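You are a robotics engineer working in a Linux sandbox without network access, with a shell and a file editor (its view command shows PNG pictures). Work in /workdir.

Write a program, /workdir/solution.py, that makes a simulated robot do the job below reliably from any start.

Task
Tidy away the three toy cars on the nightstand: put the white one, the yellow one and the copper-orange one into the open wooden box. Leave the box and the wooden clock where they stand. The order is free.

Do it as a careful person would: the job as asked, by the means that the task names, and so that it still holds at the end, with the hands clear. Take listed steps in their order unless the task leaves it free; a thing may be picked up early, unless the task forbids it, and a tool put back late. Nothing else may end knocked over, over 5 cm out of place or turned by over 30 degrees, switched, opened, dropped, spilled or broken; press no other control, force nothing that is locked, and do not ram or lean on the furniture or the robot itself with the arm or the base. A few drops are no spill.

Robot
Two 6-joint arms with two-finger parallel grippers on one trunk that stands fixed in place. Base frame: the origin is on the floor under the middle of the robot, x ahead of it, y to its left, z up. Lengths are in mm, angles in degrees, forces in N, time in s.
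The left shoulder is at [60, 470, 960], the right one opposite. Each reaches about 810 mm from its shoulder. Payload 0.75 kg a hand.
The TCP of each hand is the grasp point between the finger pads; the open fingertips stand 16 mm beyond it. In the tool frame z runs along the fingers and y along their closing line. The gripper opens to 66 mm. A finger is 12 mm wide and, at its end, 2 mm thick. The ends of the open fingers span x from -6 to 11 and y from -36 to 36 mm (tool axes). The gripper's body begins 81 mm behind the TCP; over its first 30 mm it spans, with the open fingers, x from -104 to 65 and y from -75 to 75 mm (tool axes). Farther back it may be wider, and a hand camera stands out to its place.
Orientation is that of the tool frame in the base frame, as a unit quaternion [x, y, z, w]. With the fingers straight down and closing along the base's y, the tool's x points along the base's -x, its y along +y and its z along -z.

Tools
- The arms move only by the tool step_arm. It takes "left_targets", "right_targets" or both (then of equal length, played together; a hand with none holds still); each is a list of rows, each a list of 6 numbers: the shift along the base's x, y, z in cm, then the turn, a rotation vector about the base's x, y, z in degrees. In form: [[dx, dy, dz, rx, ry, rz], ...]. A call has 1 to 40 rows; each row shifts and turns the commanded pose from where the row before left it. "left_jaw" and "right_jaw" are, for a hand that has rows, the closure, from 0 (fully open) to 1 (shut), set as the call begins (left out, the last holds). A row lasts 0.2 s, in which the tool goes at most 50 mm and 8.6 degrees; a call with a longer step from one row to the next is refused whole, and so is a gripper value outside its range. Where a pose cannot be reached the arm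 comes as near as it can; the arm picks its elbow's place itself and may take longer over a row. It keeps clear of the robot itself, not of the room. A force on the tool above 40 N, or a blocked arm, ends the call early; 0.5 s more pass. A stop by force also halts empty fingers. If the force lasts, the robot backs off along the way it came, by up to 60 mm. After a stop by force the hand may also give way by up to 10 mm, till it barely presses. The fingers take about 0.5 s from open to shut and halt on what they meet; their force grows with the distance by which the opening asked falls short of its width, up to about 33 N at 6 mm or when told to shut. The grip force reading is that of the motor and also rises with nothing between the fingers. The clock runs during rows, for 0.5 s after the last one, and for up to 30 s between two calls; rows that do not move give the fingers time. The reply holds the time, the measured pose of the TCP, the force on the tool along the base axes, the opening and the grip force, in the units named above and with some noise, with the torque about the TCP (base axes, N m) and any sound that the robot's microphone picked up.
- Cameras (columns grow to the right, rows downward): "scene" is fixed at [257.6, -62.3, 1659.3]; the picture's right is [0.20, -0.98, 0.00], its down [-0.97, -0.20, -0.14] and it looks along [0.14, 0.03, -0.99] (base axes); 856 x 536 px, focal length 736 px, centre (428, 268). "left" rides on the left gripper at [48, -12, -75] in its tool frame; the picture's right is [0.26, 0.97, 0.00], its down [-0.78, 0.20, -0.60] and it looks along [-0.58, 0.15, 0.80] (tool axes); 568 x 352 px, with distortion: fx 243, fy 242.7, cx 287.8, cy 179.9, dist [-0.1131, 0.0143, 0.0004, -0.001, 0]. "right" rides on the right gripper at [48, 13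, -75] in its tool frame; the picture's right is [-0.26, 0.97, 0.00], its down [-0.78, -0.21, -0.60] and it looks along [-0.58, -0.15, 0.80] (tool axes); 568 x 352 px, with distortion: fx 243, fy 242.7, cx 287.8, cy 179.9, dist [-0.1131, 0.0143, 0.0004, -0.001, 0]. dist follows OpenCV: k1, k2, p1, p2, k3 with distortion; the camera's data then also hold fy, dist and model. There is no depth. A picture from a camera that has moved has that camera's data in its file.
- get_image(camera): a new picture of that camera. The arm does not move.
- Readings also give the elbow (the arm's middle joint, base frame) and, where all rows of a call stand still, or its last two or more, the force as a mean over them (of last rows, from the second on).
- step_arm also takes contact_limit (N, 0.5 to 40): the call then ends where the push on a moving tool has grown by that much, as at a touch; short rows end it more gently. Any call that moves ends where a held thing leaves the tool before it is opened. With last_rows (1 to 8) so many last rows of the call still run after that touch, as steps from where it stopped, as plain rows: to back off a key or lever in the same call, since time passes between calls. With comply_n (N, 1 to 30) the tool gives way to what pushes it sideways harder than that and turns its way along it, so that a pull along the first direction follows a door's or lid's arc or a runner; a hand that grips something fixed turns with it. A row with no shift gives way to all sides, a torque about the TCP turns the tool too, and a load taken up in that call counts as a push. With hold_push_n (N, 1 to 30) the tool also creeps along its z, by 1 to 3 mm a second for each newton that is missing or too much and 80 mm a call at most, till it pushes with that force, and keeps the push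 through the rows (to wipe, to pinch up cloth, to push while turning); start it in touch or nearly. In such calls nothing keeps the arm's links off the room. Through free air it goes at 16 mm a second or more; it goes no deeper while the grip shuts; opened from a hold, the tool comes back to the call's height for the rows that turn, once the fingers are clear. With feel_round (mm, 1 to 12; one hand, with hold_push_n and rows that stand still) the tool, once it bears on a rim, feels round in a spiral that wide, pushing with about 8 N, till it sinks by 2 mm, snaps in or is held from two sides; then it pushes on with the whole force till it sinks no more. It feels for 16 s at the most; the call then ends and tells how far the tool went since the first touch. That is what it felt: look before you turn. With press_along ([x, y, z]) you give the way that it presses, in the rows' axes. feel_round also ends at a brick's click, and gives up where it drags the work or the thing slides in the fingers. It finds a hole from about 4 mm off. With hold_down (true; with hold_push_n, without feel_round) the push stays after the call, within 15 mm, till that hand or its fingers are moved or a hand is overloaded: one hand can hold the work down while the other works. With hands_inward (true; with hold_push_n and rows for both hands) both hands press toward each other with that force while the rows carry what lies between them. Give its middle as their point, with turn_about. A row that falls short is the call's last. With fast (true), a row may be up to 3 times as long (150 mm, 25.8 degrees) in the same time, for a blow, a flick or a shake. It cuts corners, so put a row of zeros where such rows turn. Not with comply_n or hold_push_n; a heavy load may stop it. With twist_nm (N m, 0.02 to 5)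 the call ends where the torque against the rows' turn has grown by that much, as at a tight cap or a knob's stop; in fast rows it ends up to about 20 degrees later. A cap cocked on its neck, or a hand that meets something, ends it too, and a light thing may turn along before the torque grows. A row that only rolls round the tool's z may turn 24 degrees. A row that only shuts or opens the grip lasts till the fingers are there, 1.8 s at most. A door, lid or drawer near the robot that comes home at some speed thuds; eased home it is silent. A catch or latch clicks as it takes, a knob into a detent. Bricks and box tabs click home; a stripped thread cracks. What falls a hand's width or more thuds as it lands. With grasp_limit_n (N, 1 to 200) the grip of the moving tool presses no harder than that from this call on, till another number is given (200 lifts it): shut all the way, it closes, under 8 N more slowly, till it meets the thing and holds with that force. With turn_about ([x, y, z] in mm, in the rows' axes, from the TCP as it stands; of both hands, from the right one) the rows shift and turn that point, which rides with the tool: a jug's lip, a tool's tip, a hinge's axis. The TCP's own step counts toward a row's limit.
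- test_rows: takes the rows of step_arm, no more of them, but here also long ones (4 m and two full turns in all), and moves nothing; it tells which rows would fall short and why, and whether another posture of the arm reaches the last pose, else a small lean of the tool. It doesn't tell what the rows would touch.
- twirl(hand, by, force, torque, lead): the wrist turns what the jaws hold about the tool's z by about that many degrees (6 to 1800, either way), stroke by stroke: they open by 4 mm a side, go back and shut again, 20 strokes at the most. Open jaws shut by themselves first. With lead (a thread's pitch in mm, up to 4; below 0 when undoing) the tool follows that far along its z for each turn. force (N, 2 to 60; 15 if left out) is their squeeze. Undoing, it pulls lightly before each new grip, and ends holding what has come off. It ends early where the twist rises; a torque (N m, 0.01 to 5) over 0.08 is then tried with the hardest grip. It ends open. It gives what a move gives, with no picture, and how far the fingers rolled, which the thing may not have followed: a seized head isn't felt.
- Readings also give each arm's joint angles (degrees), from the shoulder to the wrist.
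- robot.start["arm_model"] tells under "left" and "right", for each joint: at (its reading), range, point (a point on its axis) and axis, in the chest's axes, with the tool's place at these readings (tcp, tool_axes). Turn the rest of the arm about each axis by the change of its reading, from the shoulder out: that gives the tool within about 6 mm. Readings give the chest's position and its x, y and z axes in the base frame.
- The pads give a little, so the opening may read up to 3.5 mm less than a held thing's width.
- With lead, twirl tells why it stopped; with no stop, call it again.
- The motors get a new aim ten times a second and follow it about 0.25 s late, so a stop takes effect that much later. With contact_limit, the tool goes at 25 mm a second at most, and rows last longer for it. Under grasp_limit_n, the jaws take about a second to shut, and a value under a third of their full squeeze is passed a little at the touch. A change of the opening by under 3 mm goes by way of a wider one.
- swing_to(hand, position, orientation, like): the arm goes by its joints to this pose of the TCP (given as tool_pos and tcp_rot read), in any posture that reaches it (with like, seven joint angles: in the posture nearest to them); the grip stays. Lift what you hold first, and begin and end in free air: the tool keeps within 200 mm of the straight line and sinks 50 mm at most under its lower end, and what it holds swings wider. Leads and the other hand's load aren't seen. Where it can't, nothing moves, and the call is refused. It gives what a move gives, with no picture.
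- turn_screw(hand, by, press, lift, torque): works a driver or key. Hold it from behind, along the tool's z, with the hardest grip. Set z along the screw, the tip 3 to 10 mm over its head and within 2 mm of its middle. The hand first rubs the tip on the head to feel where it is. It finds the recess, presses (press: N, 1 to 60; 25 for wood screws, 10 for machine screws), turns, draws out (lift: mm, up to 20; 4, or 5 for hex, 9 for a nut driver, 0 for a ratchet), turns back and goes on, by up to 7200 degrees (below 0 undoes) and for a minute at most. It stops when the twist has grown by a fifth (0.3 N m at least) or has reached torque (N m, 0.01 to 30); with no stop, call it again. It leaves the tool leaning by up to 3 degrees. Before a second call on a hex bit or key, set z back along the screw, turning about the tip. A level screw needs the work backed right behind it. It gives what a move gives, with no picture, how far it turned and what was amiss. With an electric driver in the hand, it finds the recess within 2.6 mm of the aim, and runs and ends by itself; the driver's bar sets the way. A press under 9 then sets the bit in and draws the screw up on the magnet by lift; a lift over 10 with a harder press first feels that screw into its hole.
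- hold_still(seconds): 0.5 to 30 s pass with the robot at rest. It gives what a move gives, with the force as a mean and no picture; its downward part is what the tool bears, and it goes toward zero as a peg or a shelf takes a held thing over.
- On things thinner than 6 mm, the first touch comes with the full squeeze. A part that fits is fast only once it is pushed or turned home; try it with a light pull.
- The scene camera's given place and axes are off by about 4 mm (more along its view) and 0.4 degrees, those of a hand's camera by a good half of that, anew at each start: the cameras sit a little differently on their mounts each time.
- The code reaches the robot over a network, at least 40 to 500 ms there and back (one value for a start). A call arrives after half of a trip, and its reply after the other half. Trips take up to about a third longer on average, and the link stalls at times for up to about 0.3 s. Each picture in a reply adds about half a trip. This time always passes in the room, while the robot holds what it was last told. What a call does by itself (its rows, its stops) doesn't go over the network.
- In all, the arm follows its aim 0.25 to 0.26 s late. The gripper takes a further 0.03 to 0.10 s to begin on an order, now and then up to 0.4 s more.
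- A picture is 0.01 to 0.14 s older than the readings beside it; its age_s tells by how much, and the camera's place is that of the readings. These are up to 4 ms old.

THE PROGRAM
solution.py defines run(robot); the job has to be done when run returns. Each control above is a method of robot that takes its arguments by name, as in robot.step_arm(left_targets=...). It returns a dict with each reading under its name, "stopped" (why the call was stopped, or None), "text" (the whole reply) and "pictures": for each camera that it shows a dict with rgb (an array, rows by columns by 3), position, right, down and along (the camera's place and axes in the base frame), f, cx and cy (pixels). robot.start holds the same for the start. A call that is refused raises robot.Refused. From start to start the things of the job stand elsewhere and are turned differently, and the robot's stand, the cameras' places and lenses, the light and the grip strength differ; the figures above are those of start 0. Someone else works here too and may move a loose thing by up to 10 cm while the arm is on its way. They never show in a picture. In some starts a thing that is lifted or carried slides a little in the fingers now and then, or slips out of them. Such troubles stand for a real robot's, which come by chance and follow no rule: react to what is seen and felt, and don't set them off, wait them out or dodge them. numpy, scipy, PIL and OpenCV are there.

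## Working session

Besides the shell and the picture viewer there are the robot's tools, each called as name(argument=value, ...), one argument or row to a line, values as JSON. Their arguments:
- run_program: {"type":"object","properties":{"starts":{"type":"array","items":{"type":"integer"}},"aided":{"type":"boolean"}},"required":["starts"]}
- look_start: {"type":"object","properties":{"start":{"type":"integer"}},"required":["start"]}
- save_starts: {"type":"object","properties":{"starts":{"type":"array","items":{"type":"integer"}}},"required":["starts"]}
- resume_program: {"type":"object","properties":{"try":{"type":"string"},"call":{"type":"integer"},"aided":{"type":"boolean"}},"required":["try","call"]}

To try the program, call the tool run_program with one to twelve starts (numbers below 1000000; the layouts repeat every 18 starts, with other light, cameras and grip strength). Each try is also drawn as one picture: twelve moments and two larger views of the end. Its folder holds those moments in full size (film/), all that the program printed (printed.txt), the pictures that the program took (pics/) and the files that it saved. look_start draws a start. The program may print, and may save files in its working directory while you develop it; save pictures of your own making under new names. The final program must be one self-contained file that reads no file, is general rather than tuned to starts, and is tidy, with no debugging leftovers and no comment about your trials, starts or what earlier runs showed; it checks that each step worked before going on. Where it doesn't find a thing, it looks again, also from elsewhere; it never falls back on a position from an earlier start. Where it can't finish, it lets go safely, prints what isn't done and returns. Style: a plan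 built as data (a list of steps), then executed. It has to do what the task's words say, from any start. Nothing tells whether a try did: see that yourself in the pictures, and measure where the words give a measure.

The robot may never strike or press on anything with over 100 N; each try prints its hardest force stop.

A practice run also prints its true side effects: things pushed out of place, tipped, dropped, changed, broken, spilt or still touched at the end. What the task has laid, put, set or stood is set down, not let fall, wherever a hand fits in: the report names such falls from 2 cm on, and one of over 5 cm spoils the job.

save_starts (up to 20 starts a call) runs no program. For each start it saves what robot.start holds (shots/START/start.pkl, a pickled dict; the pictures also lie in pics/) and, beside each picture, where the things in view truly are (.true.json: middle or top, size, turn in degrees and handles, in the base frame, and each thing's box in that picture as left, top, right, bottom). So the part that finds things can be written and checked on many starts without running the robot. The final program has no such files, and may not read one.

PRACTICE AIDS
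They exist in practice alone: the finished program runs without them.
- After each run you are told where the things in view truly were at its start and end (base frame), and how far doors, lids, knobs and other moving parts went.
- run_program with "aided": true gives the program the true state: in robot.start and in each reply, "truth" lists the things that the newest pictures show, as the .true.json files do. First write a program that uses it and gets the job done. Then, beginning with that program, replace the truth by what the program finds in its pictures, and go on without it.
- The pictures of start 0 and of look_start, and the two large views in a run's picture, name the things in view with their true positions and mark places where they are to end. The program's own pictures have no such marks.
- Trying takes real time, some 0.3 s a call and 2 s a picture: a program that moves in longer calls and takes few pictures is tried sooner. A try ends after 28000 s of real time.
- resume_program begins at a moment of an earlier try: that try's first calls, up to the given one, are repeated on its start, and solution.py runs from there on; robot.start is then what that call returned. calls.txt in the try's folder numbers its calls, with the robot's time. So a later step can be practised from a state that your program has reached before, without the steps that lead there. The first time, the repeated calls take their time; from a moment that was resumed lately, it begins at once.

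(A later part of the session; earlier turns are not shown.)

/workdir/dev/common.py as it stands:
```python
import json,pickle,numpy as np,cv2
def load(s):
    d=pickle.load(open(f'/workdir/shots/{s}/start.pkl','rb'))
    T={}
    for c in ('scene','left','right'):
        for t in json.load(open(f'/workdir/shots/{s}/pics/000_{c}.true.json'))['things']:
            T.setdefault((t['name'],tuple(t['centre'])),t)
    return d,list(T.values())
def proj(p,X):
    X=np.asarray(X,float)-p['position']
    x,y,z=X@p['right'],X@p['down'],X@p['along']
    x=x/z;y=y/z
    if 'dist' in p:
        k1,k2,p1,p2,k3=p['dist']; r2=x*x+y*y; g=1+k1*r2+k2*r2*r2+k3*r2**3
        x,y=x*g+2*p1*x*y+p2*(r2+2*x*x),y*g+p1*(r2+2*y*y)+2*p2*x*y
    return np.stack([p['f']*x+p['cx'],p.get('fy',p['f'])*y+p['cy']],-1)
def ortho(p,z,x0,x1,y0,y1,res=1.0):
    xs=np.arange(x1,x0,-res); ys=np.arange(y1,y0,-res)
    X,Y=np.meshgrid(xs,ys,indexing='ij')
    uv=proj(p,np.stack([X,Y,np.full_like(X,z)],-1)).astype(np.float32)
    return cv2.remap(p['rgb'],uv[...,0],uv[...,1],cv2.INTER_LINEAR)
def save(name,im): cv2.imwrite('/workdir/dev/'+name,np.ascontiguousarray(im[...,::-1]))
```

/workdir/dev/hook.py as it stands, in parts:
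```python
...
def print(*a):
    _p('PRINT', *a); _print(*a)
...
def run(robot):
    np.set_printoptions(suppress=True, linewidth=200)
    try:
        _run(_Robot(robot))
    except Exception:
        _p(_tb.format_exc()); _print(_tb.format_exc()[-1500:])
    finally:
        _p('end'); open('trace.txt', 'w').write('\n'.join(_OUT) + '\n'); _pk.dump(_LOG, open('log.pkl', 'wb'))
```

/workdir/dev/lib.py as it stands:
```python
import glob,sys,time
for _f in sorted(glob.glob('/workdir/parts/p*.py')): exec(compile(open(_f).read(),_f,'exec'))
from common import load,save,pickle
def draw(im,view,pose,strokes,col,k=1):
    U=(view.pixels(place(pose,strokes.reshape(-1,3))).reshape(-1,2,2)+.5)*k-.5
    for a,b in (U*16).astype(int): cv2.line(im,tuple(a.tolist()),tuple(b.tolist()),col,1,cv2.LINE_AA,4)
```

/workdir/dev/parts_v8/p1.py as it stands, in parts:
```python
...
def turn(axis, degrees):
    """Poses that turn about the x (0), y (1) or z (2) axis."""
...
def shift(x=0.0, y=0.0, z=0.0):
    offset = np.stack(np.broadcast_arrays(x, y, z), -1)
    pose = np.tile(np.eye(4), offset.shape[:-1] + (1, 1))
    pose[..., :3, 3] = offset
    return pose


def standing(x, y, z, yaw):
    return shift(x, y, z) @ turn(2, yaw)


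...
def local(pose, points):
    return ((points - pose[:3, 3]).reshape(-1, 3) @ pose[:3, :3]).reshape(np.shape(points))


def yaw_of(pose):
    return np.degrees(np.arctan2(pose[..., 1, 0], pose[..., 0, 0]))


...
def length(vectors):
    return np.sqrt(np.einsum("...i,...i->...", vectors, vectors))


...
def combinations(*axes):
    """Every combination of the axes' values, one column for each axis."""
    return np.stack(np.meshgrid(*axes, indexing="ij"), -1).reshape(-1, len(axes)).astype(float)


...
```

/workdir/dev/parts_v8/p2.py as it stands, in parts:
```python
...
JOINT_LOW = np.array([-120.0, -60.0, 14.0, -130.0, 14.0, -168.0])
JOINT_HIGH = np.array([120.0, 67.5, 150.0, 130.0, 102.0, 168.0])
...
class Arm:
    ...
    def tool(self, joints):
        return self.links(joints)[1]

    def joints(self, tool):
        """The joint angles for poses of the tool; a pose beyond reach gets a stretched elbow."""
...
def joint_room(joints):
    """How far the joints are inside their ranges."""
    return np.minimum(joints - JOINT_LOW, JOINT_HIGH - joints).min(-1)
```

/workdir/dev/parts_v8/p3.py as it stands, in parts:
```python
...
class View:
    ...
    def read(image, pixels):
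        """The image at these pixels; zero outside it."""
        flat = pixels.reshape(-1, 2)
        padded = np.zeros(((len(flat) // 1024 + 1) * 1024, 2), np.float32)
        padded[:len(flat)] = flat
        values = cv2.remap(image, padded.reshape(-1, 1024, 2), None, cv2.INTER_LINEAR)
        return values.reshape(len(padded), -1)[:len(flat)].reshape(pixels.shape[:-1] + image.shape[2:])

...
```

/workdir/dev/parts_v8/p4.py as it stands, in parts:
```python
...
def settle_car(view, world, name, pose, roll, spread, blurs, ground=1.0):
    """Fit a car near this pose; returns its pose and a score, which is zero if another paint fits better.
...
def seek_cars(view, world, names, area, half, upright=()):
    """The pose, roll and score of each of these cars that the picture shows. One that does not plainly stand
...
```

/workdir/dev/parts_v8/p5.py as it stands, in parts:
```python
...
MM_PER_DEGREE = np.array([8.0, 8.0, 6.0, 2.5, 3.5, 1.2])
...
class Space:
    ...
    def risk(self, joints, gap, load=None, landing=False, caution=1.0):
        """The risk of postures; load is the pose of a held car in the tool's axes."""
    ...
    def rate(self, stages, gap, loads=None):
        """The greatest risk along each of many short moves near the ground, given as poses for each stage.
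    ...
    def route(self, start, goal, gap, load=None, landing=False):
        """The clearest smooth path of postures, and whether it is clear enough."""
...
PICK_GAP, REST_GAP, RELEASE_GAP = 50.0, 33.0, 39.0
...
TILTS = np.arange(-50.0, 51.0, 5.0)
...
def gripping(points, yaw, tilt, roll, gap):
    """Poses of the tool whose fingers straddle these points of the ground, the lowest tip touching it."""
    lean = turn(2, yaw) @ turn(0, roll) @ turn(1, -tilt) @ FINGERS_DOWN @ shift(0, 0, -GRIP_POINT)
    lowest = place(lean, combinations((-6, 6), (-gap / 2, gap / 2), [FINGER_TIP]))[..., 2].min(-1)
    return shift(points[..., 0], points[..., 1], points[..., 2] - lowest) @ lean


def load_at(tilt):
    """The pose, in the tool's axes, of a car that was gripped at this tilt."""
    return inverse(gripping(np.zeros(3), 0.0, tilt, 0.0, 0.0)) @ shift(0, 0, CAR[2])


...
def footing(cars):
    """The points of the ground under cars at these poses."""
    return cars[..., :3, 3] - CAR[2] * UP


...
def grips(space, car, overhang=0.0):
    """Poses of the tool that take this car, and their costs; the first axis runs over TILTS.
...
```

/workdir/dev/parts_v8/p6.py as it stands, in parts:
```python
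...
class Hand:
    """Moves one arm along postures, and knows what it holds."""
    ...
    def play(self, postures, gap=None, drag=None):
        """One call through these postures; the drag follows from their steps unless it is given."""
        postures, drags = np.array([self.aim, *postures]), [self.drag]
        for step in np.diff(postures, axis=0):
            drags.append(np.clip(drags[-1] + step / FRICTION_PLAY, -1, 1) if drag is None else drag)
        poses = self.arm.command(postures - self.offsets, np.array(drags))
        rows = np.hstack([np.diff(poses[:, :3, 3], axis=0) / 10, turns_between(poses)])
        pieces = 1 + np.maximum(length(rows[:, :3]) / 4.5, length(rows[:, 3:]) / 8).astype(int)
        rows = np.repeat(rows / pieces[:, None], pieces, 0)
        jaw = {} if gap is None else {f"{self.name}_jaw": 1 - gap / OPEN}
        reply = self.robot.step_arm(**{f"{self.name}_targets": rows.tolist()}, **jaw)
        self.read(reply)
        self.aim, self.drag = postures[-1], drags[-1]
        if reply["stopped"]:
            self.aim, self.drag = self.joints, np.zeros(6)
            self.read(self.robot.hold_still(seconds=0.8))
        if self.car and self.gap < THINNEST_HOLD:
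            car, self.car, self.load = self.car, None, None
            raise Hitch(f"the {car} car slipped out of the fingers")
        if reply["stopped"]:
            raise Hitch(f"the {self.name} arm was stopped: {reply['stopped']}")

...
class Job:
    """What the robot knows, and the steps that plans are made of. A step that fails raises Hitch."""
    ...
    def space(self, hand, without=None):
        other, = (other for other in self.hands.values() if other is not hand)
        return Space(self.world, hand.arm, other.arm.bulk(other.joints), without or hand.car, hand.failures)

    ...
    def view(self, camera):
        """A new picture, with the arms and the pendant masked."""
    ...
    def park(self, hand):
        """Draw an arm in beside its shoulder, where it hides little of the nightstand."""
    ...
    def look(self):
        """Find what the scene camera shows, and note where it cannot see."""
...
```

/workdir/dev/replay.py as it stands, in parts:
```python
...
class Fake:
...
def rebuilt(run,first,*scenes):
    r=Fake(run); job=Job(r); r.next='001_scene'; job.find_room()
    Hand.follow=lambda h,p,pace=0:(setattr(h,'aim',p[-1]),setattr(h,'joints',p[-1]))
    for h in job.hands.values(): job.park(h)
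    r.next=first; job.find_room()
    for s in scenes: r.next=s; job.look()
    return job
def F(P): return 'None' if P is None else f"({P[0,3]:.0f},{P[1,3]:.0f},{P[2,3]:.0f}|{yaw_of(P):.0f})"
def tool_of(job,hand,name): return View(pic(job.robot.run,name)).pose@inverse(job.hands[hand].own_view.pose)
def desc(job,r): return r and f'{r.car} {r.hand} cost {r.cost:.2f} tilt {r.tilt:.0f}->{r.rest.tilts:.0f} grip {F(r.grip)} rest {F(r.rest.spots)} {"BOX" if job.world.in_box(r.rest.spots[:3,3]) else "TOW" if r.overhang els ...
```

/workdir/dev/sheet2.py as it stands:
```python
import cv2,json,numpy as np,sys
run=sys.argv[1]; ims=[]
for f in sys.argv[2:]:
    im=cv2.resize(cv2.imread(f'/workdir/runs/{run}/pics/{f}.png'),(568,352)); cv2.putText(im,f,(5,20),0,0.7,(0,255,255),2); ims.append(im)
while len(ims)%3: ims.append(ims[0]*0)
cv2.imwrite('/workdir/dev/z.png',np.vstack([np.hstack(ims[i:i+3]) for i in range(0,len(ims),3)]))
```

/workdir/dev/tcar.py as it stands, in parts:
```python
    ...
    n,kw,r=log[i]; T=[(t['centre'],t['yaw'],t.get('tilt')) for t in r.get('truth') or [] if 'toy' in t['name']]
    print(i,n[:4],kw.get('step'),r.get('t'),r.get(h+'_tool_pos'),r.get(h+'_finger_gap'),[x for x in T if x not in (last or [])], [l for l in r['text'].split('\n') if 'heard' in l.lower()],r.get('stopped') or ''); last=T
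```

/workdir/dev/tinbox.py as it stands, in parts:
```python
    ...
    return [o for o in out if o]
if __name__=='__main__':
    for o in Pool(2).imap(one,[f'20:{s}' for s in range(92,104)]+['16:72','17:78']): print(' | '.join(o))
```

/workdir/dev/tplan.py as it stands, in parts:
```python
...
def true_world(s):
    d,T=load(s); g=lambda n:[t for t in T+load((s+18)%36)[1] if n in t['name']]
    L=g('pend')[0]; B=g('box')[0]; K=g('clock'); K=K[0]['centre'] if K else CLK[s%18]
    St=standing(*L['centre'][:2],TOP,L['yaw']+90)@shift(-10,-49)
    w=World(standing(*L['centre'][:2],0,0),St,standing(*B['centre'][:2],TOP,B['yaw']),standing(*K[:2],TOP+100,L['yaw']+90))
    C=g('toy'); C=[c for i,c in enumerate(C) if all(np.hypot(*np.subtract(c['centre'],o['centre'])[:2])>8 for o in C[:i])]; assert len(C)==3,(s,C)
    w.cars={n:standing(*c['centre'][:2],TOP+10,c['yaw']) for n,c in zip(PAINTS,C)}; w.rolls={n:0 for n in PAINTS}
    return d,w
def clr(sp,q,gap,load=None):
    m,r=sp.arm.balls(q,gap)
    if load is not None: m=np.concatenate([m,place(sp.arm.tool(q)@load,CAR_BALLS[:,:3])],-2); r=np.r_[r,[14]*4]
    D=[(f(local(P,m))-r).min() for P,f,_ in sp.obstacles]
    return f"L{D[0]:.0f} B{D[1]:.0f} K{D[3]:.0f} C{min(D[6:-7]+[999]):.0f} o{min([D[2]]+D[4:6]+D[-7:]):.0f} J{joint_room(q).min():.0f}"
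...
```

View /workdir/dev/z.png

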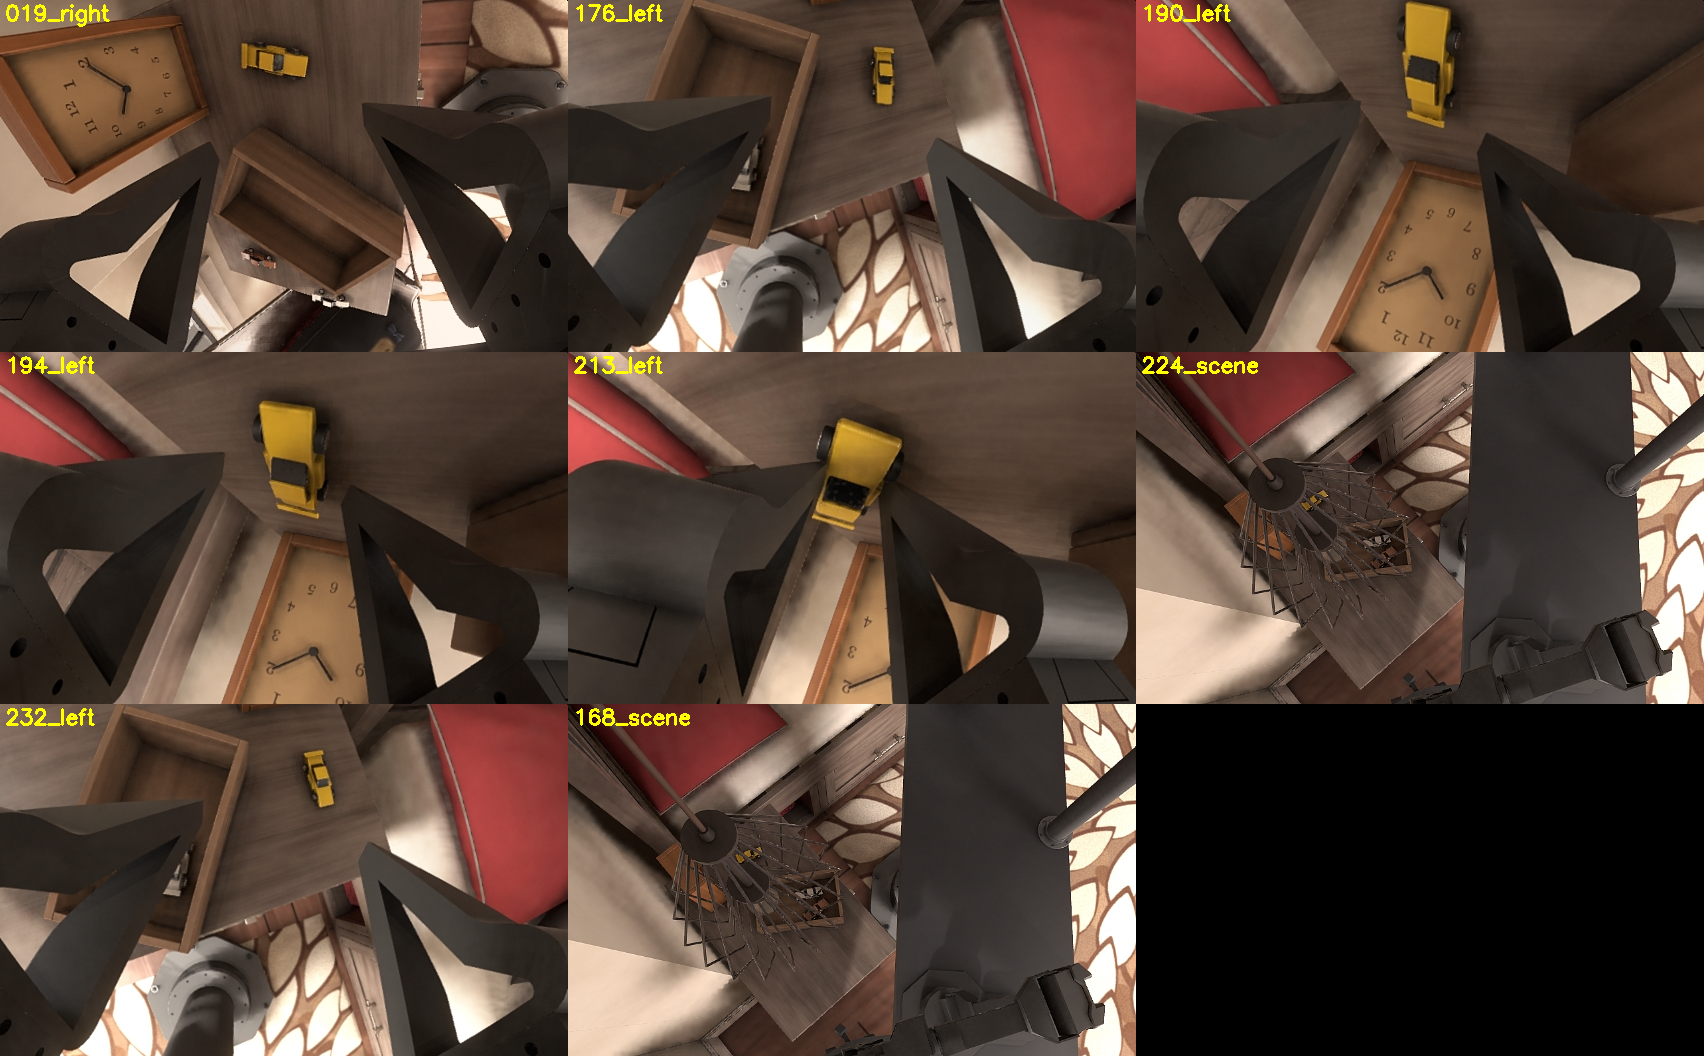

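```bash
cd /workdir/dev; python sheet2.py 022_start205 168_scene 225_left 236_left 248_left 269_left 281_left 294_left 311_scene 324_left 326_left 347_scene 219_right
```

```text
(no output)
```

View /workdir/dev/z.png

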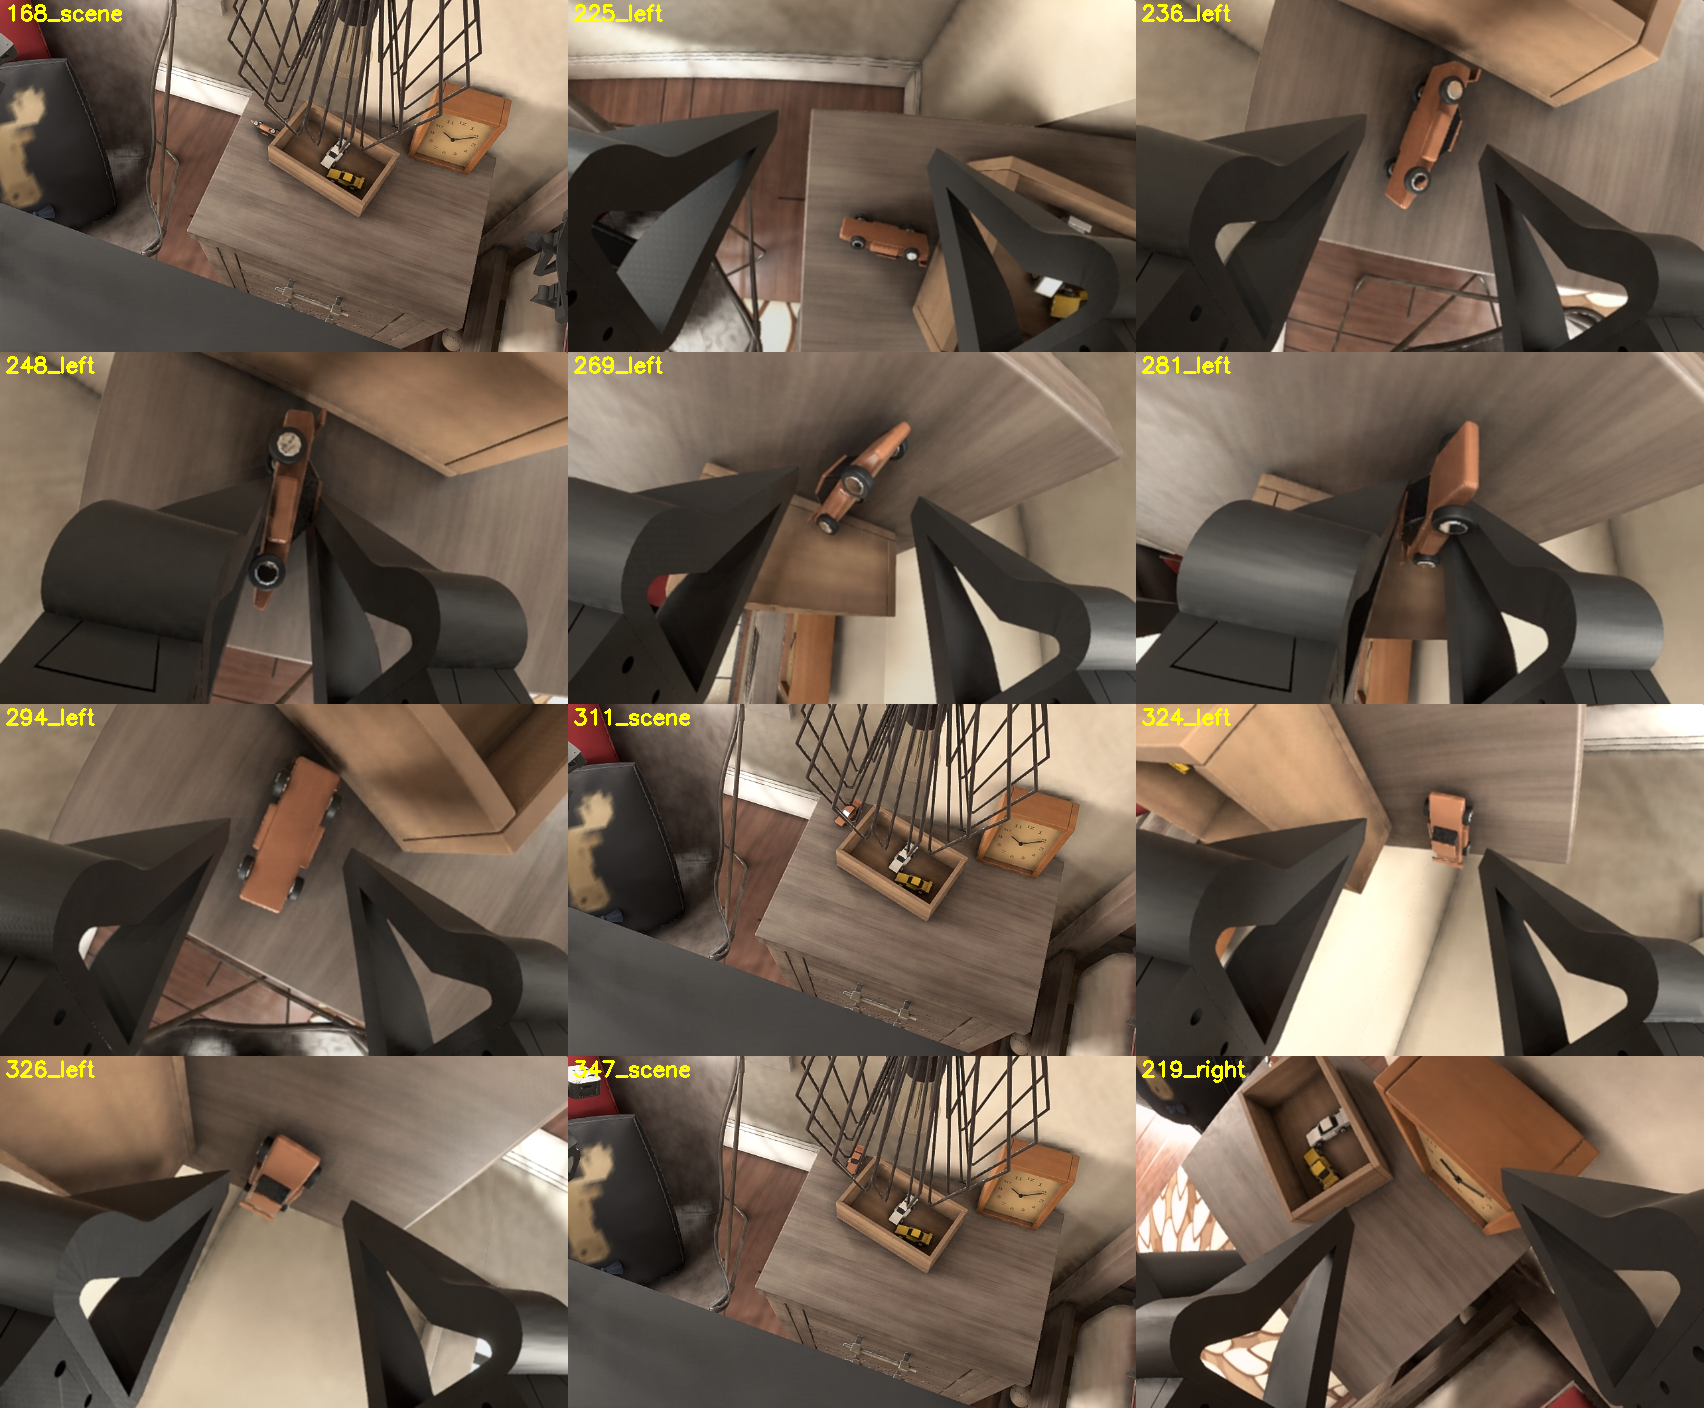

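```bash
cd /workdir/dev; cat > tdrop.py <<'E'
from lib import *
import re
rows=[]
for f in sorted(glob.glob('/workdir/runs/0*/log.pkl')):
    run=f.split('/')[-2]
    if int(run[:3])<12 or int(run[:3])==23: continue
    if 'slipped out' not in open(f.replace('log.pkl','trace.txt')).read(): continue
    log=pickle.load(open(f,'rb'))
    for i,(n,kw,r) in enumerate(log):
        if n=='step_arm' and r.get('stopped') and 'left the tool' in r['stopped']:
            h='left' if 'left hand' in r['stopped'] else 'right'
            p=np.array(r[h+'_tool_pos']); 
            prev=[t for t in log[i-1][2].get('truth') or [] if 'toy' in t['name']]
            pp=np.array(log[i-1][2].get(h+'_tool_pos',p))
            held=min(prev,key=lambda t:np.linalg.norm(t['centre']-pp)) if prev else None
            def cars(j): return [t for t in log[j][2].get('truth') or [] if 'toy' in t['name']]
            others=[t['centre'] for j in range(max(i-40,0),i) for t in cars(j) if t['centre'][2]<715 and np.linalg.norm(t['centre']-np.array(log[j][2].get(h+'_tool_pos',[0,0,0])))>60 and j>i-3]
            after=None
            for j in range(i+1,min(i+12,len(log))):
                c=[t for t in cars(j) if all(np.linalg.norm(np.subtract(t['centre'],o))>8 for o in others)]
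                if c: after=min(c,key=lambda t:np.linalg.norm((t['centre']-p)[:2])); break
            print(run,i,kw.get('step'),h[0],p.round(),'tilt',held and held.get('tilt'),'->',after and (after['centre'],after.get('tilt')),after and round(np.linalg.norm((after['centre']-p)[:2])))
E
export OMP_NUM_THREADS=1 OPENBLAS_NUM_THREADS=1; python tdrop.py; python - <<'E'
import pickle
d=pickle.load(open('/workdir/shots/0/start.pkl','rb')); print(d['arm_model']['right']['range'], d['arm_model']['right']['at'],d['arm_model']['right']['point'])
E
```

```text
013_start41 104 carry r [346.  32. 791.] tilt 0 -> ([330.0, 31.0, 703.0], 0) 16
013_start41 140 carry r [365. -91. 798.] tilt 33 -> ([407.0, 58.0, 699.0], 178) 155
014_start41 189 carry l [446.  22. 778.] tilt 0 -> ([453.0, -3.0, 703.0], 0) 26
014_start41 225 carry l [477.  15. 772.] tilt 0 -> ([508.0, -1.0, 699.0], 178) 35
015_start61 29 carry r [ 366. -231.  782.] tilt 1 -> ([343.0, -175.0, 703.0], 0) 61
015_start61 62 lift r [ 346. -243.  730.] tilt 0 -> ([343.0, -247.0, 703.0], 0) 5
015_start61 88 carry r [ 350. -360.  769.] tilt 0 -> ([325.0, -351.0, 703.0], 0) 27
015_start61 160 carry l [463.  12. 818.] tilt 0 -> ([536.0, 13.0, 699.0], 178) 73
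016_start41 208 carry r [349.  34. 771.] tilt 0 -> ([361.0, 36.0, 703.0], 0) 12
017_start77 117 carry l [456.   6. 784.] tilt 0 -> ([476.0, -22.0, 699.0], 178) 34
017_start82 74 carry l [464.  21. 776.] tilt 1 -> ([506.0, 0.0, 703.0], 0) 47
017_start82 100 carry l [516.   4. 773.] tilt 1 -> ([539.0, -14.0, 703.0], 0) 29
017_start83 34 carry r [372. -20. 788.] tilt 0 -> ([375.0, -96.0, 703.0], 120) 76
017_start85 247 carry r [ 392. -344.  777.] tilt 26 -> ([400.0, -312.0, 699.0], 178) 33
017_start85 270 carry r [ 373. -284.  788.] tilt 178 -> ([402.0, -319.0, 703.0], 0) 46
017_start88 70 carry r [ 404. -359.  792.] tilt 0 -> ([479.0, -428.0, 699.0], 178) 102
017_start88 175 carry l [464.  28. 776.] tilt 34 -> ([495.0, 55.0, 703.0], 0) 41
020_start101 69 carry l [320.  -4. 767.] tilt 0 -> ([299.0, -47.0, 703.0], 120) 48
020_start93 29 carry r [ 354. -330.  777.] tilt 11 -> ([348.0, -297.0, 703.0], 120) 34
021_start109 103 carry r [ 352. -127.  808.] tilt 30 -> ([436.0, 364.0, 8.0], 178) 498
[[-175.0, 175.0], [-104.0, 70.0], [0.0, 0.0], [2.0, 178.0], [-175.0, 175.0], [-105.0, 126.0], [-175.0, 175.0]] [59.53, 2.57, 0.0, 88.35, 0.03, 89.5, 59.41] [[60.0, -470.0, -48.1], [60.0, -470.0, 0.0], [60.0, -470.0, 0.0], [97.0, -407.1, 297.0], [198.4, -234.8, 293.8], [249.1, -148.6, 292.2], [248.7, -149.2, 187.4]]
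```

```bash
cd /workdir/dev; cat > a8.py <<'E'
from replay import *
np.set_printoptions(suppress=True,linewidth=200,precision=2)
def table(job,car,hand,overhang=0,gap=PICK_GAP):
    w=job.world; sp=job.space(job.hands[hand],car); c=w.cars[car]
    print(hand,F(c),'overhang',overhang,'gap',gap)
    for roll in (0,10,15,25):
      row=[]
      for skew in (0,10,20,30,40,50):
        flip,s,r=combinations((0,180),(-skew,skew),(-roll,roll)).T
        tools=gripping(footing(c@turn(2,flip)@shift(-overhang)),yaw_of(c)+flip+s,TILTS[:,None],r,gap)
        k=sp.rate([tools@shift(0,0,-b) for b in (0,30,60)],gap); i=np.unravel_index(k.argmin(),k.shape)
        row.append(f'{k[i]:.2f}(t{TILTS[i[0]]:.0f} '+clr(sp,sp.arm.joints(tools[i]@shift(0,0,-np.array([0,30,60.]))),gap).replace(' o','|').split('|')[0].split(' C')[0]+f' J{joint_room(sp.arm.joints(tools[i])):.0f})' if np.isfinite(k[i]) else '-')
      print('  roll',roll,*row)
if __name__=='__main__':
  s=true_world(9)[1]; d=load(9)[0]; job=Job(type('R',(),{'start':d})); job.world=s
  Hand.follow=lambda h,p,pace=0:(setattr(h,'aim',p[-1]),setattr(h,'joints',p[-1]))
  for h in job.hands.values(): job.park(h)
  car=max(s.cars,key=lambda n:s.cars[n][0,3]); print(F(s.box),F(s.clock),F(s.lamp),F(s.stand))
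  for pose in (s.cars[car],standing(597,63,701,-137)):
    s.cars[car]=pose
    for hand in ('left','right'):
        for oh in (0,21,-21): table(job,car,hand,oh,56)
E
export OMP_NUM_THREADS=1 OPENBLAS_NUM_THREADS=1; python a8.py | grep -v "roll .* - - - - - -"
```

```text
(439,202,691|101) (699,173,791|45) (459,276,0|0) (487,234,691|45)
left (588,70,701|-152) overhang 0 gap 56
  roll 0 - - - - 0.63(t35 L12 B5 K79 J1) 1.78(t40 L5 B-1 K71 J4)
  roll 10 - - 1.37(t35 L21 B-0 K74 J0) 2.37(t35 L7 B-3 K71 J3) 0.41(t45 L32 B8 K91 J0) 0.29(t40 L19 B11 K85 J2)
  roll 15 - - 2.04(t-30 L1 B-3 K85 J2) - - 0.17(t40 L26 B16 K90 J1)
  roll 25 1.05(t-30 L19 B2 K92 J2) 1.14(t20 L4 B6 K46 J1) - - - 0.21(t50 L39 B8 K91 J0)
left (588,70,701|-152) overhang 21 gap 56
  roll 0 - - - 0.54(t40 L35 B5 K113 J0) 0.42(t35 L21 B5 K100 J2) 0.83(t35 L10 B5 K88 J4)
  roll 10 - - 0.37(t30 L21 B7 K85 J1) 0.94(t30 L7 B2 K83 J3) 0.17(t40 L38 B17 K111 J0) 0.13(t40 L26 B15 K105 J4)
  roll 15 - 0.23(t35 L32 B11 K92 J1) 1.09(t30 L14 B0 K78 J4) 2.13(t30 L-1 B-3 K75 J5) - 0.07(t40 L33 B22 K110 J2)
  roll 25 0.33(t40 L44 B8 K103 J1) 0.19(t25 L27 B11 K78 J2) 0.50(t15 L14 B14 K64 J1) - - 0.10(t50 L47 B13 K111 J1)
left (588,70,701|-152) overhang -21 gap 56
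  roll 0 - - - 0.56(t-40 L35 B5 K113 J0) 0.43(t-35 L21 B5 K100 J2) -
  roll 10 - - 0.37(t-30 L21 B7 K110 J1) 0.94(t-30 L7 B2 K99 J3) 0.21(t-40 L38 B13 K111 J0) 0.70(t40 L13 B5 K64 J1)
  roll 15 - 0.23(t-35 L32 B11 K118 J1) 1.09(t-30 L14 B0 K105 J4) 2.13(t-30 L-1 B-3 K95 J5) - 0.59(t45 L19 B3 K70 J1)
  roll 25 0.34(t-40 L44 B8 K125 J1) 0.19(t-25 L27 B11 K112 J2) 0.50(t-15 L14 B14 K103 J1) - - -
right (588,70,701|-152) overhang 0 gap 56
right (588,70,701|-152) overhang 21 gap 56
right (588,70,701|-152) overhang -21 gap 56
left (597,63,701|-137) overhang 0 gap 56
  roll 10 - - - - - 2.30(t35 L-2 B-3 K69 J1)
  roll 15 - - - - 2.13(t35 L6 B-2 K63 J1) -
  roll 25 - - 0.85(t35 L23 B3 K65 J0) - - -
left (597,63,701|-137) overhang 21 gap 56
  roll 10 - - - - - 0.66(t35 L12 B5 K90 J2)
  roll 15 - - - - 0.38(t35 L18 B8 K84 J2) 1.40(t35 L3 B0 K80 J3)
  roll 25 - - 0.22(t35 L31 B13 K86 J0) 0.44(t45 L35 B6 K98 J1) - -
left (597,63,701|-137) overhang -21 gap 56
  roll 10 - - - - - 0.66(t-35 L12 B5 K94 J2)
  roll 15 - - - - 0.38(t-35 L18 B8 K106 J2) 1.40(t-35 L3 B0 K90 J3)
  roll 25 - - 0.22(t-35 L31 B13 K115 J0) 0.48(t-45 L35 B6 K119 J1) - -
right (597,63,701|-137) overhang 0 gap 56
right (597,63,701|-137) overhang 21 gap 56
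right (597,63,701|-137) overhang -21 gap 56
```

```bash
cd /workdir/dev; cat > a9.py <<'E'
from replay import *
np.set_printoptions(suppress=True,linewidth=200,precision=1)
s=true_world(9)[1]; d=load(9)[0]; job=Job(type('R',(),{'start':d})); job.world=s
Hand.follow=lambda h,p,pace=0:(setattr(h,'aim',p[-1]),setattr(h,'joints',p[-1]))
for h in job.hands.values(): job.park(h)
car=max(s.cars,key=lambda n:s.cars[n][0,3])
for pose in (s.cars[car],standing(597,63,701,-137)):
  s.cars[car]=pose
  for lo,hi,el in ((14,67.5,14),(6,67.5,14),(14,69,14),(14,67.5,6),(6,69,6)):
    JOINT_LOW[4]=lo; JOINT_HIGH[1]=hi; JOINT_LOW[2]=el
    for hand in ('left','right'):
      sp=job.space(job.hands[hand],car)
      for oh in (0,27):
        t,c=grips(sp,pose,oh); i=np.unravel_index(c.argmin(),c.shape)
        if np.isfinite(c[i]): print(lo,hi,el,hand,oh,'%.2f'%c[i],TILTS[i[0]],combinations((0, 180), np.arange(-30, 31, 5), np.arange(-15, 16, 5))[i[1]],sp.arm.joints(t[i]),clr(sp,sp.arm.joints(t[i]@shift(0,0,-np.array([0,30,60.]))),50))
print(job.hands['left'].arm.shoulder)
E
export OMP_NUM_THREADS=1 OPENBLAS_NUM_THREADS=1; python a9.py
```

```text
14 67.5 14 left 0 2.01 -35.0 [  0. -20.  10.] [-43.7  67.5  51.9  37.4  36.6  99.4] L21 B-1 K97 C262 o155 J0
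14 67.5 14 left 27 0.71 35.0 [180. -15. -10.] [-47.1  67.3  52.2  40.5  41.1 -89.9] L35 B13 K102 C272 o151 J0
6 67.5 14 left 0 2.01 -35.0 [  0. -20.  10.] [-43.7  67.5  51.9  37.4  36.6  99.4] L21 B-1 K97 C262 o155 J0
6 67.5 14 left 27 0.71 35.0 [180. -15. -10.] [-47.1  67.3  52.2  40.5  41.1 -89.9] L35 B13 K102 C272 o151 J0
14 69 14 left 0 1.34 -30.0 [  0. -20.  10.] [-42.4  68.3  48.   26.8  39.8 109.8] L9 B3 K90 C265 o154 J1
14 69 14 left 27 0.60 35.0 [180. -15. -10.] [-47.1  67.3  52.2  40.5  41.1 -89.9] L35 B13 K102 C272 o151 J2
14 67.5 6 left 0 2.01 -35.0 [  0. -20.  10.] [-43.7  67.5  51.9  37.4  36.6  99.4] L21 B-1 K97 C262 o155 J0
14 67.5 6 left 27 0.71 35.0 [180. -15. -10.] [-47.1  67.3  52.2  40.5  41.1 -89.9] L35 B13 K102 C272 o151 J0
6 69 6 left 0 1.34 -30.0 [  0. -20.  10.] [-42.4  68.3  48.   26.8  39.8 109.8] L9 B3 K90 C265 o154 J1
6 69 6 left 27 0.60 35.0 [180. -15. -10.] [-47.1  67.3  52.2  40.5  41.1 -89.9] L35 B13 K102 C272 o151 J2
14 69 14 left 27 2.03 35.0 [180. -30. -15.] [-46.3  69.   48.9  38.9  37.8 -90.3] L31 B21 K95 C263 o145 J0
6 69 6 left 27 2.03 35.0 [180. -30. -15.] [-46.3  69.   48.9  38.9  37.8 -90.3] L31 B21 K95 C263 o145 J0
[ 59.9 470.2 960. ]
```

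```bash
cd /workdir/dev; cat > tgrip3.py <<'E'
import glob,re,numpy as np
rows=[]
for f in sorted(glob.glob('/workdir/runs/0*/trace.txt')):
    run=f.split('/')[-2]
    if not 14<=int(run[:3])<=21: continue
    cur=None
    for l in open(f):
        m=re.search(r'MOVE (\w+) (\w+) cost ([\d.]+) skew (-?\d+) roll (-?\d+) tilt (-?\d+).* (\w+)$',l)
        if m: cur=dict(run=run,cost=float(m[3]),skew=int(m[4]),roll=int(m[5]),tilt=int(m[6]),kind=m[7],gap=None,dx=None,trouble=None); rows.append(cur); continue
        if cur is None: continue
        m=re.search(r'grip gripz .* tilt (-?\d+)',l)
        if m: cur['tilt']=int(m[1])
        m=re.search(r'shut 0.0 -> ([\d.]+)',l)
        if m: cur['gap']=float(m[1])
        m=re.search(r'load ([\d.]+) moved \[(.*?)\]',l)
        if m and cur['dx'] is None and float(m[1])>.45: cur['dx']=abs(float(m[2].split()[0]))
        m=re.search(r'Trouble: (.*)',l)
        if m and cur['trouble'] is None: cur['trouble']=re.sub(r'(white|yellow|copper|left|right) ','',m[1])[:40]
print(len(rows))
for lo,hi in ((-50,-40),(-35,-25),(-20,-5),(0,15),(20,30),(35,40),(45,50)):
    R=[r for r in rows if lo<=r['tilt']<=hi and r['gap'] is not None]; dx=[r['dx'] for r in R if r['dx'] is not None]
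    if R: print('tilt',lo,hi,len(R),'odd gap',sum(abs(r['gap']-26.6)>1.6 for r in R),'dx',np.round(np.percentile(dx,[50,90,100]),1) if dx else '')
for r in sorted(rows,key=lambda r:r['cost']):
    if r['cost']>1.25: print(*r.values())
E
python tgrip3.py; python - <<'E'
import glob,pickle,numpy as np
mx=[]
for f in sorted(glob.glob('/workdir/runs/00*/log.pkl'))[:40]+glob.glob('/workdir/runs/01[45]_start[46][53]/log.pkl'):
    try: log=pickle.load(open(f,'rb'))
    except Exception as e: continue
    v=[r[k][1] for n,kw,r in log for k in ('left_joint angles','right_joint angles') if isinstance(r,dict) and k in r]
    if v: mx.append((round(max(v),1),f.split('/')[-2]))
print(sorted(mx)[-6:])
E
```

```text
263
tilt -50 -40 2 odd gap 0 dx [4.6 7.2 7.8]
tilt -35 -25 50 odd gap 3 dx [2.1 3.3 9.2]
tilt -20 -5 79 odd gap 2 dx [1.6 3.1 5.6]
tilt 0 15 65 odd gap 1 dx [ 1.8  5.2 12.6]
tilt 20 30 21 odd gap 0 dx [ 3.7  6.9 13.6]
tilt 35 40 12 odd gap 1 dx [1.8 5.7 6.4]
tilt 45 50 1 odd gap 0 dx [4.2 4.2 4.2]
015_start60 1.26 -20 10 -35 BOX 26.7 2.2 None
015_start61 1.26 10 5 35 BOX 26.5 None None
015_start61 1.31 0 0 -20 relay 26.4 None the car slipped out of the fingers
017_start77 1.56 -20 10 -40 relay None None the car is not where it should be
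014_start45 1.74 -20 -10 30 BOX None None the hand met something above the car
020_start99 1.81 -20 -10 30 BOX None None the hand has no good grip on the car
017_start81 1.82 -20 -10 30 BOX 26.5 3.7 None
014_start45 1.84 -20 5 -40 BOX 26.4 7.8 None
020_start92 1.92 -25 -5 -20 BOX None None the car is not where it should be
014_start45 1.94 -20 10 -35 relay 23.3 2.3 None
020_start99 2.2 -25 10 -30 relay 18.5 9.2 None
015_start63 3.21 -15 -15 30 BOX 26.9 13.6 None
015_start61 4.2 -25 -15 25 relay None None the hand has no good grip on the car
015_start61 4.32 -20 15 -30 relay 27.6 None None
015_start61 4.43 -30 -15 35 relay 33.8 None the hand got a poor grip on the carTraceback (most recent call last):
  File "<stdin>", line 6, in <module>
ValueError: not enough values to unpack (expected 3, got 2)
```

```bash
cd /workdir/dev; cat > a10.py <<'E'
from replay import *
np.set_printoptions(suppress=True,linewidth=200,precision=1)
job=rebuilt('022_start205','008_scene','009_scene','136_scene','311_scene'); w=job.world
print(F(w.box),F(w.clock),{n:F(p) for n,p in w.cars.items()},w.rolls,job.missing)
h=job.hands['left']
for n in ('317_left','324_left','326_left'):
    job.robot.next=n; h.gap=50; v=job.view('left'); T=h.tool
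    fit=seek_cars(v,w,['copper'],standing(600,10,701,0),(50,50)).get('copper')
    print(n,F(T),'lean',np.degrees(np.arccos(-T[2,2])).round(),'roll',np.degrees(np.arcsin(T[2,1])).round(),h.joints,fit and (F(fit[0]),fit[1:]))
    if fit:
        p,s=settle_car(v,w,'copper',fit[0],fit[1],[2,2,4,1.5],[0.7],0.5); print('   ',F(p),s,local(T,p[:3,3]))
job.robot.next='347_scene'; h.joints=h.aim; job.look(); print({n:F(p) for n,p in w.cars.items()},job.missing)
E
export OMP_NUM_THREADS=1 OPENBLAS_NUM_THREADS=1; python a10.py; tail -32 ../runs/022_start205/calls.txt | awk '{printf "%s:%s:%s  ", $1,$2,substr($4,1,4)} NR%10==0{print ""}'; cat forcetow.py; python - <<'E'
import glob,pickle,numpy as np
mx=[]
for f in sorted(glob.glob('/workdir/runs/00*/log.pkl'))[:40]+glob.glob('/workdir/runs/01[45]_start[46][53]/log.pkl'):
    try:
        log=pickle.load(open(f,'rb'))
        v=[e[-1][k][1] for e in log for k in ('left_joint angles','right_joint angles') if isinstance(e[-1],dict) and k in e[-1]]
    except Exception as e: continue
    if v: mx.append((round(max(v),1),f.split('/')[-2]))
print(sorted(mx)[-6:])
E
```

```text
(521,-132,691|164) (623,-347,791|-0) {'white': '(539,-133,709|160)', 'yellow': '(491,-171,709|86)'} {'white': 0, 'yellow': 0, 'copper': 0} {'copper'}
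317_left (443,101,866|7) lean 41.0 roll 15.0 [-50.5  25.  104.6  55.9  21.6  81.4] ('(603,29,701|163)', (0, np.float64(0.7711542363945663)))
    (603,29,701|163) 0.7694119450702871 [ 19.4  12.1 239.4]
324_left (552,59,761|152) lean 41.0 roll -12.0 [-36.9  52.7  74.9 -39.4  15.2  31.4] ('(621,22,701|164)', (0, np.float64(0.7400514062511202)))
    (619,23,703|164) 0.7774562745472342 [-22.8  24.2  90.1]
326_left (574,49,731|-178) lean 41.0 roll -15.0 [-42.   60.8  64.3  31.1  17.  -63.9] ('(612,27,701|162)', (0, np.float64(0.7786028967212387)))
    (610,28,702|163) 0.8116708835775369 [-10.8  -5.9  50.2]
{'white': '(539,-133,709|160)', 'yellow': '(492,-171,709|86)', 'copper': '(629,5,701|175)'} set()
274:838.3:step  275:841.1:step  276:841.2:get_  277:845.7:step  278:847.9:step  279:854.5:step  280:859.1:step  281:861.9:step  282:862.0:get_  283:866.9:step  
284:867.0:get_  285:870.1:step  286:871.1:step  287:872.0:step  288:872.8:step  289:873.6:step  290:874.4:step  291:875.1:step  292:875.9:step  293:876.7:step  
294:877.5:step  295:878.3:step  296:879.1:step  297:879.8:step  298:880.6:step  299:881.4:step  300:883.0:step  301:884.6:step  302:888.7:step  303:892.2:step  
304:895.0:step  305:895.1:get_  
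_towed = set(); _cm = choose_move; _gr = grips
def grips(space, car, overhang=0.0):
    tools, costs = _gr(space, car, overhang)
    if overhang and len(_towed) != 2: costs = costs + 0.6 * (np.abs(TILTS) < 35)[:, None]
    return tools, costs
def choose_move(job):
    cars = [c for c in job.world.cars if c not in _towed and c not in job.world.boxed_cars()]
    if not cars: return None
    m = min([best_tow(job.space(h, c), c, o) for c in cars[:1] for h in job.hands.values() for o in (-CAR_END, CAR_END)], key=cost_of)
    _towed.add(m.car)
    _p('TOW', m.car, m.hand, f'{m.cost:.2f} over {m.overhang} tilt {m.tilt} skew {wrap(np.degrees(np.arctan2(m.grip[1,1],m.grip[0,1]))-90-yaw_of(job.world.cars[m.car]),180):.0f} roll {np.degrees(np.arcsin(m.grip[2,1])):.0f}', _f(job.world.cars[m.car]), '->', _f(m.rest.spots))
    return m
[(67.3, '003_start3'), (67.5, '014_start45'), (67.6, '009_start27'), (67.7, '002_start3'), (68.4, '009_start12'), (69.6, '008_start9')]
```

```bash
cd /workdir/dev; cat > a11.py <<'E'
from replay import *
np.set_printoptions(suppress=True,linewidth=200,precision=0)
w,ra,la=pickle.load(open('/tmp/w206.pkl','rb'))
job=Job(Fake('022_start206')); job.world=w
for n,a in (('left',la),('right',ra)): job.hands[n].aim=job.hands[n].joints=a
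h=job.hands['right']; a=h.arm; sp=job.space(h,'copper')
rng=np.random.default_rng(0)
for k in range(6):
    T=shift(*rng.normal(0,3,3))@shift(0,0,22)@tool_of(job,'right','257_right')@shift(0,0,24); H=shift(*rng.normal(0,3,3))@tool_of(job,'right','287_right')
    q0,q1=a.joints(T),a.joints(H); ld=load_at(-30)
    p,ok=sp.route(q0,q1,27,ld); r=sp.risk(p,27,ld)
    print(ok,clr(sp,p,27,ld),'%.2f ends %.2f %.2f'%(r.max(),r[0],r[-1]),'len',length(np.diff(p,axis=0)*MM_PER_DEGREE).sum())
    if k<2:
      for i in range(0,160,12): print('    ',i,p[i],a.tool(p[i])[:3,3],clr(sp,p[i:i+12],27,ld),'%.2f'%r[i:i+12].max())
E
export OMP_NUM_THREADS=1 OPENBLAS_NUM_THREADS=1; python a11.py
```

```text
True L8 B5 K38 C35 o25 J3 0.65 ends 0.65 0.01 len 793.3174374817085
     0 [  42.   64.   53.  -14.   38. -163.] [566. -57. 728.] L8 B5 K45 C38 o25 J3 0.65
     12 [  29.   56.   67.   44.   28. -163.] [ 593. -105.  757.] L15 B11 K38 C88 o26 J5 0.32
     24 [  25.   51.   78.   79.   36. -161.] [ 571. -107.  798.] L31 B30 K41 C90 o42 J6 0.07
     36 [  23.   47.   87.   90.   45. -162.] [ 535. -112.  817.] L48 B20 K47 C83 o66 J6 0.02
     48 [  22.   44.   95.   88.   50. -157.] [ 491. -128.  812.] L48 B23 K53 C45 o98 J11 0.02
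     60 [  21.   41.  101.   84.   51. -138.] [ 457. -148.  800.] L50 B32 K63 C35 o125 J26 0.01
     72 [  21.   39.  105.   81.   49. -114.] [ 443. -163.  796.] L55 B37 K74 C36 o133 J29 0.01
     84 [ 21.  36. 107.  80.  47. -90.] [ 444. -168.  804.] L58 B39 K56 C47 o117 J31 0.01
     96 [ 21.  35. 108.  81.  46. -67.] [ 441. -167.  810.] L72 B45 K53 C58 o116 J32 0.00
     108 [ 22.  34. 110.  83.  47. -47.] [ 428. -164.  810.] L73 B43 K55 C64 o121 J33 0.00
     120 [ 22.  34. 112.  86.  48. -30.] [ 421. -160.  810.] L74 B41 K64 C68 o131 J33 0.00
     132 [ 23.  35. 111.  89.  48. -16.] [ 425. -155.  810.] L78 B41 K71 C65 o138 J31 0.00
     144 [ 24.  36. 110.  91.  45.  -5.] [ 439. -150.  806.] L67 B41 K62 C63 o130 J26 0.00
     156 [ 25.  38. 105.  93.  39.   3.] [ 469. -137.  804.] L56 B41 K53 C67 o120 J23 0.01
True L10 B6 K30 C34 o23 J2 0.60 ends 0.60 0.01 len 788.1334563214488
     0 [  42.   66.   50.  -13.   39. -164.] [569. -53. 724.] L10 B6 K42 C36 o23 J2 0.60
     12 [  28.   57.   65.   48.   32. -161.] [ 594. -101.  763.] L16 B16 K30 C93 o23 J7 0.29
     24 [  24.   52.   76.   79.   42. -160.] [564. -99. 805.] L35 B34 K35 C89 o42 J8 0.05
     36 [  24.   49.   84.   90.   51. -160.] [526. -97. 823.] L44 B24 K56 C86 o67 J8 0.02
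     48 [  23.   46.   91.   89.   55. -154.] [ 487. -107.  817.] L45 B24 K65 C50 o96 J14 0.02
     60 [  23.   44.   97.   83.   55. -141.] [ 457. -125.  803.] L49 B28 K70 C34 o119 J24 0.01
     72 [  23.   41.  101.   77.   53. -120.] [ 438. -144.  795.] L54 B30 K76 C34 o135 J26 0.01
     84 [ 22.  39. 104.  74.  53. -94.] [ 427. -156.  796.] L63 B36 K72 C39 o129 J29 0.00
     96 [ 22.  37. 106.  75.  52. -69.] [ 420. -162.  801.] L79 B37 K59 C51 o123 J30 0.00
     108 [ 22.  36. 108.  79.  52. -47.] [ 417. -162.  805.] L78 B37 K58 C61 o123 J31 0.00
     120 [ 22.  36. 110.  83.  50. -30.] [ 419. -161.  806.] L78 B39 K61 C64 o127 J32 0.00
     132 [ 22.  36. 110.  87.  48. -16.] [ 428. -157.  806.] L82 B38 K67 C63 o134 J31 0.00
     144 [ 23.  36. 109.  91.  45.  -5.] [ 441. -152.  804.] L68 B39 K64 C62 o131 J26 0.00
     156 [ 25.  37. 105.  93.  39.   2.] [ 467. -137.  803.] L57 B41 K57 C66 o124 J23 0.01
True L-1 B-3 K7 C30 o23 J3 2.00 ends 2.00 0.01 len 906.7151526356988
True L10 B4 K23 C16 o24 J3 0.62 ends 0.62 0.01 len 789.6451266527897
True L9 B4 K34 C35 o33 J2 0.68 ends 0.68 0.01 len 750.4811964342216
True L7 B2 K31 C35 o28 J4 0.92 ends 0.92 0.01 len 744.2428282923181
```

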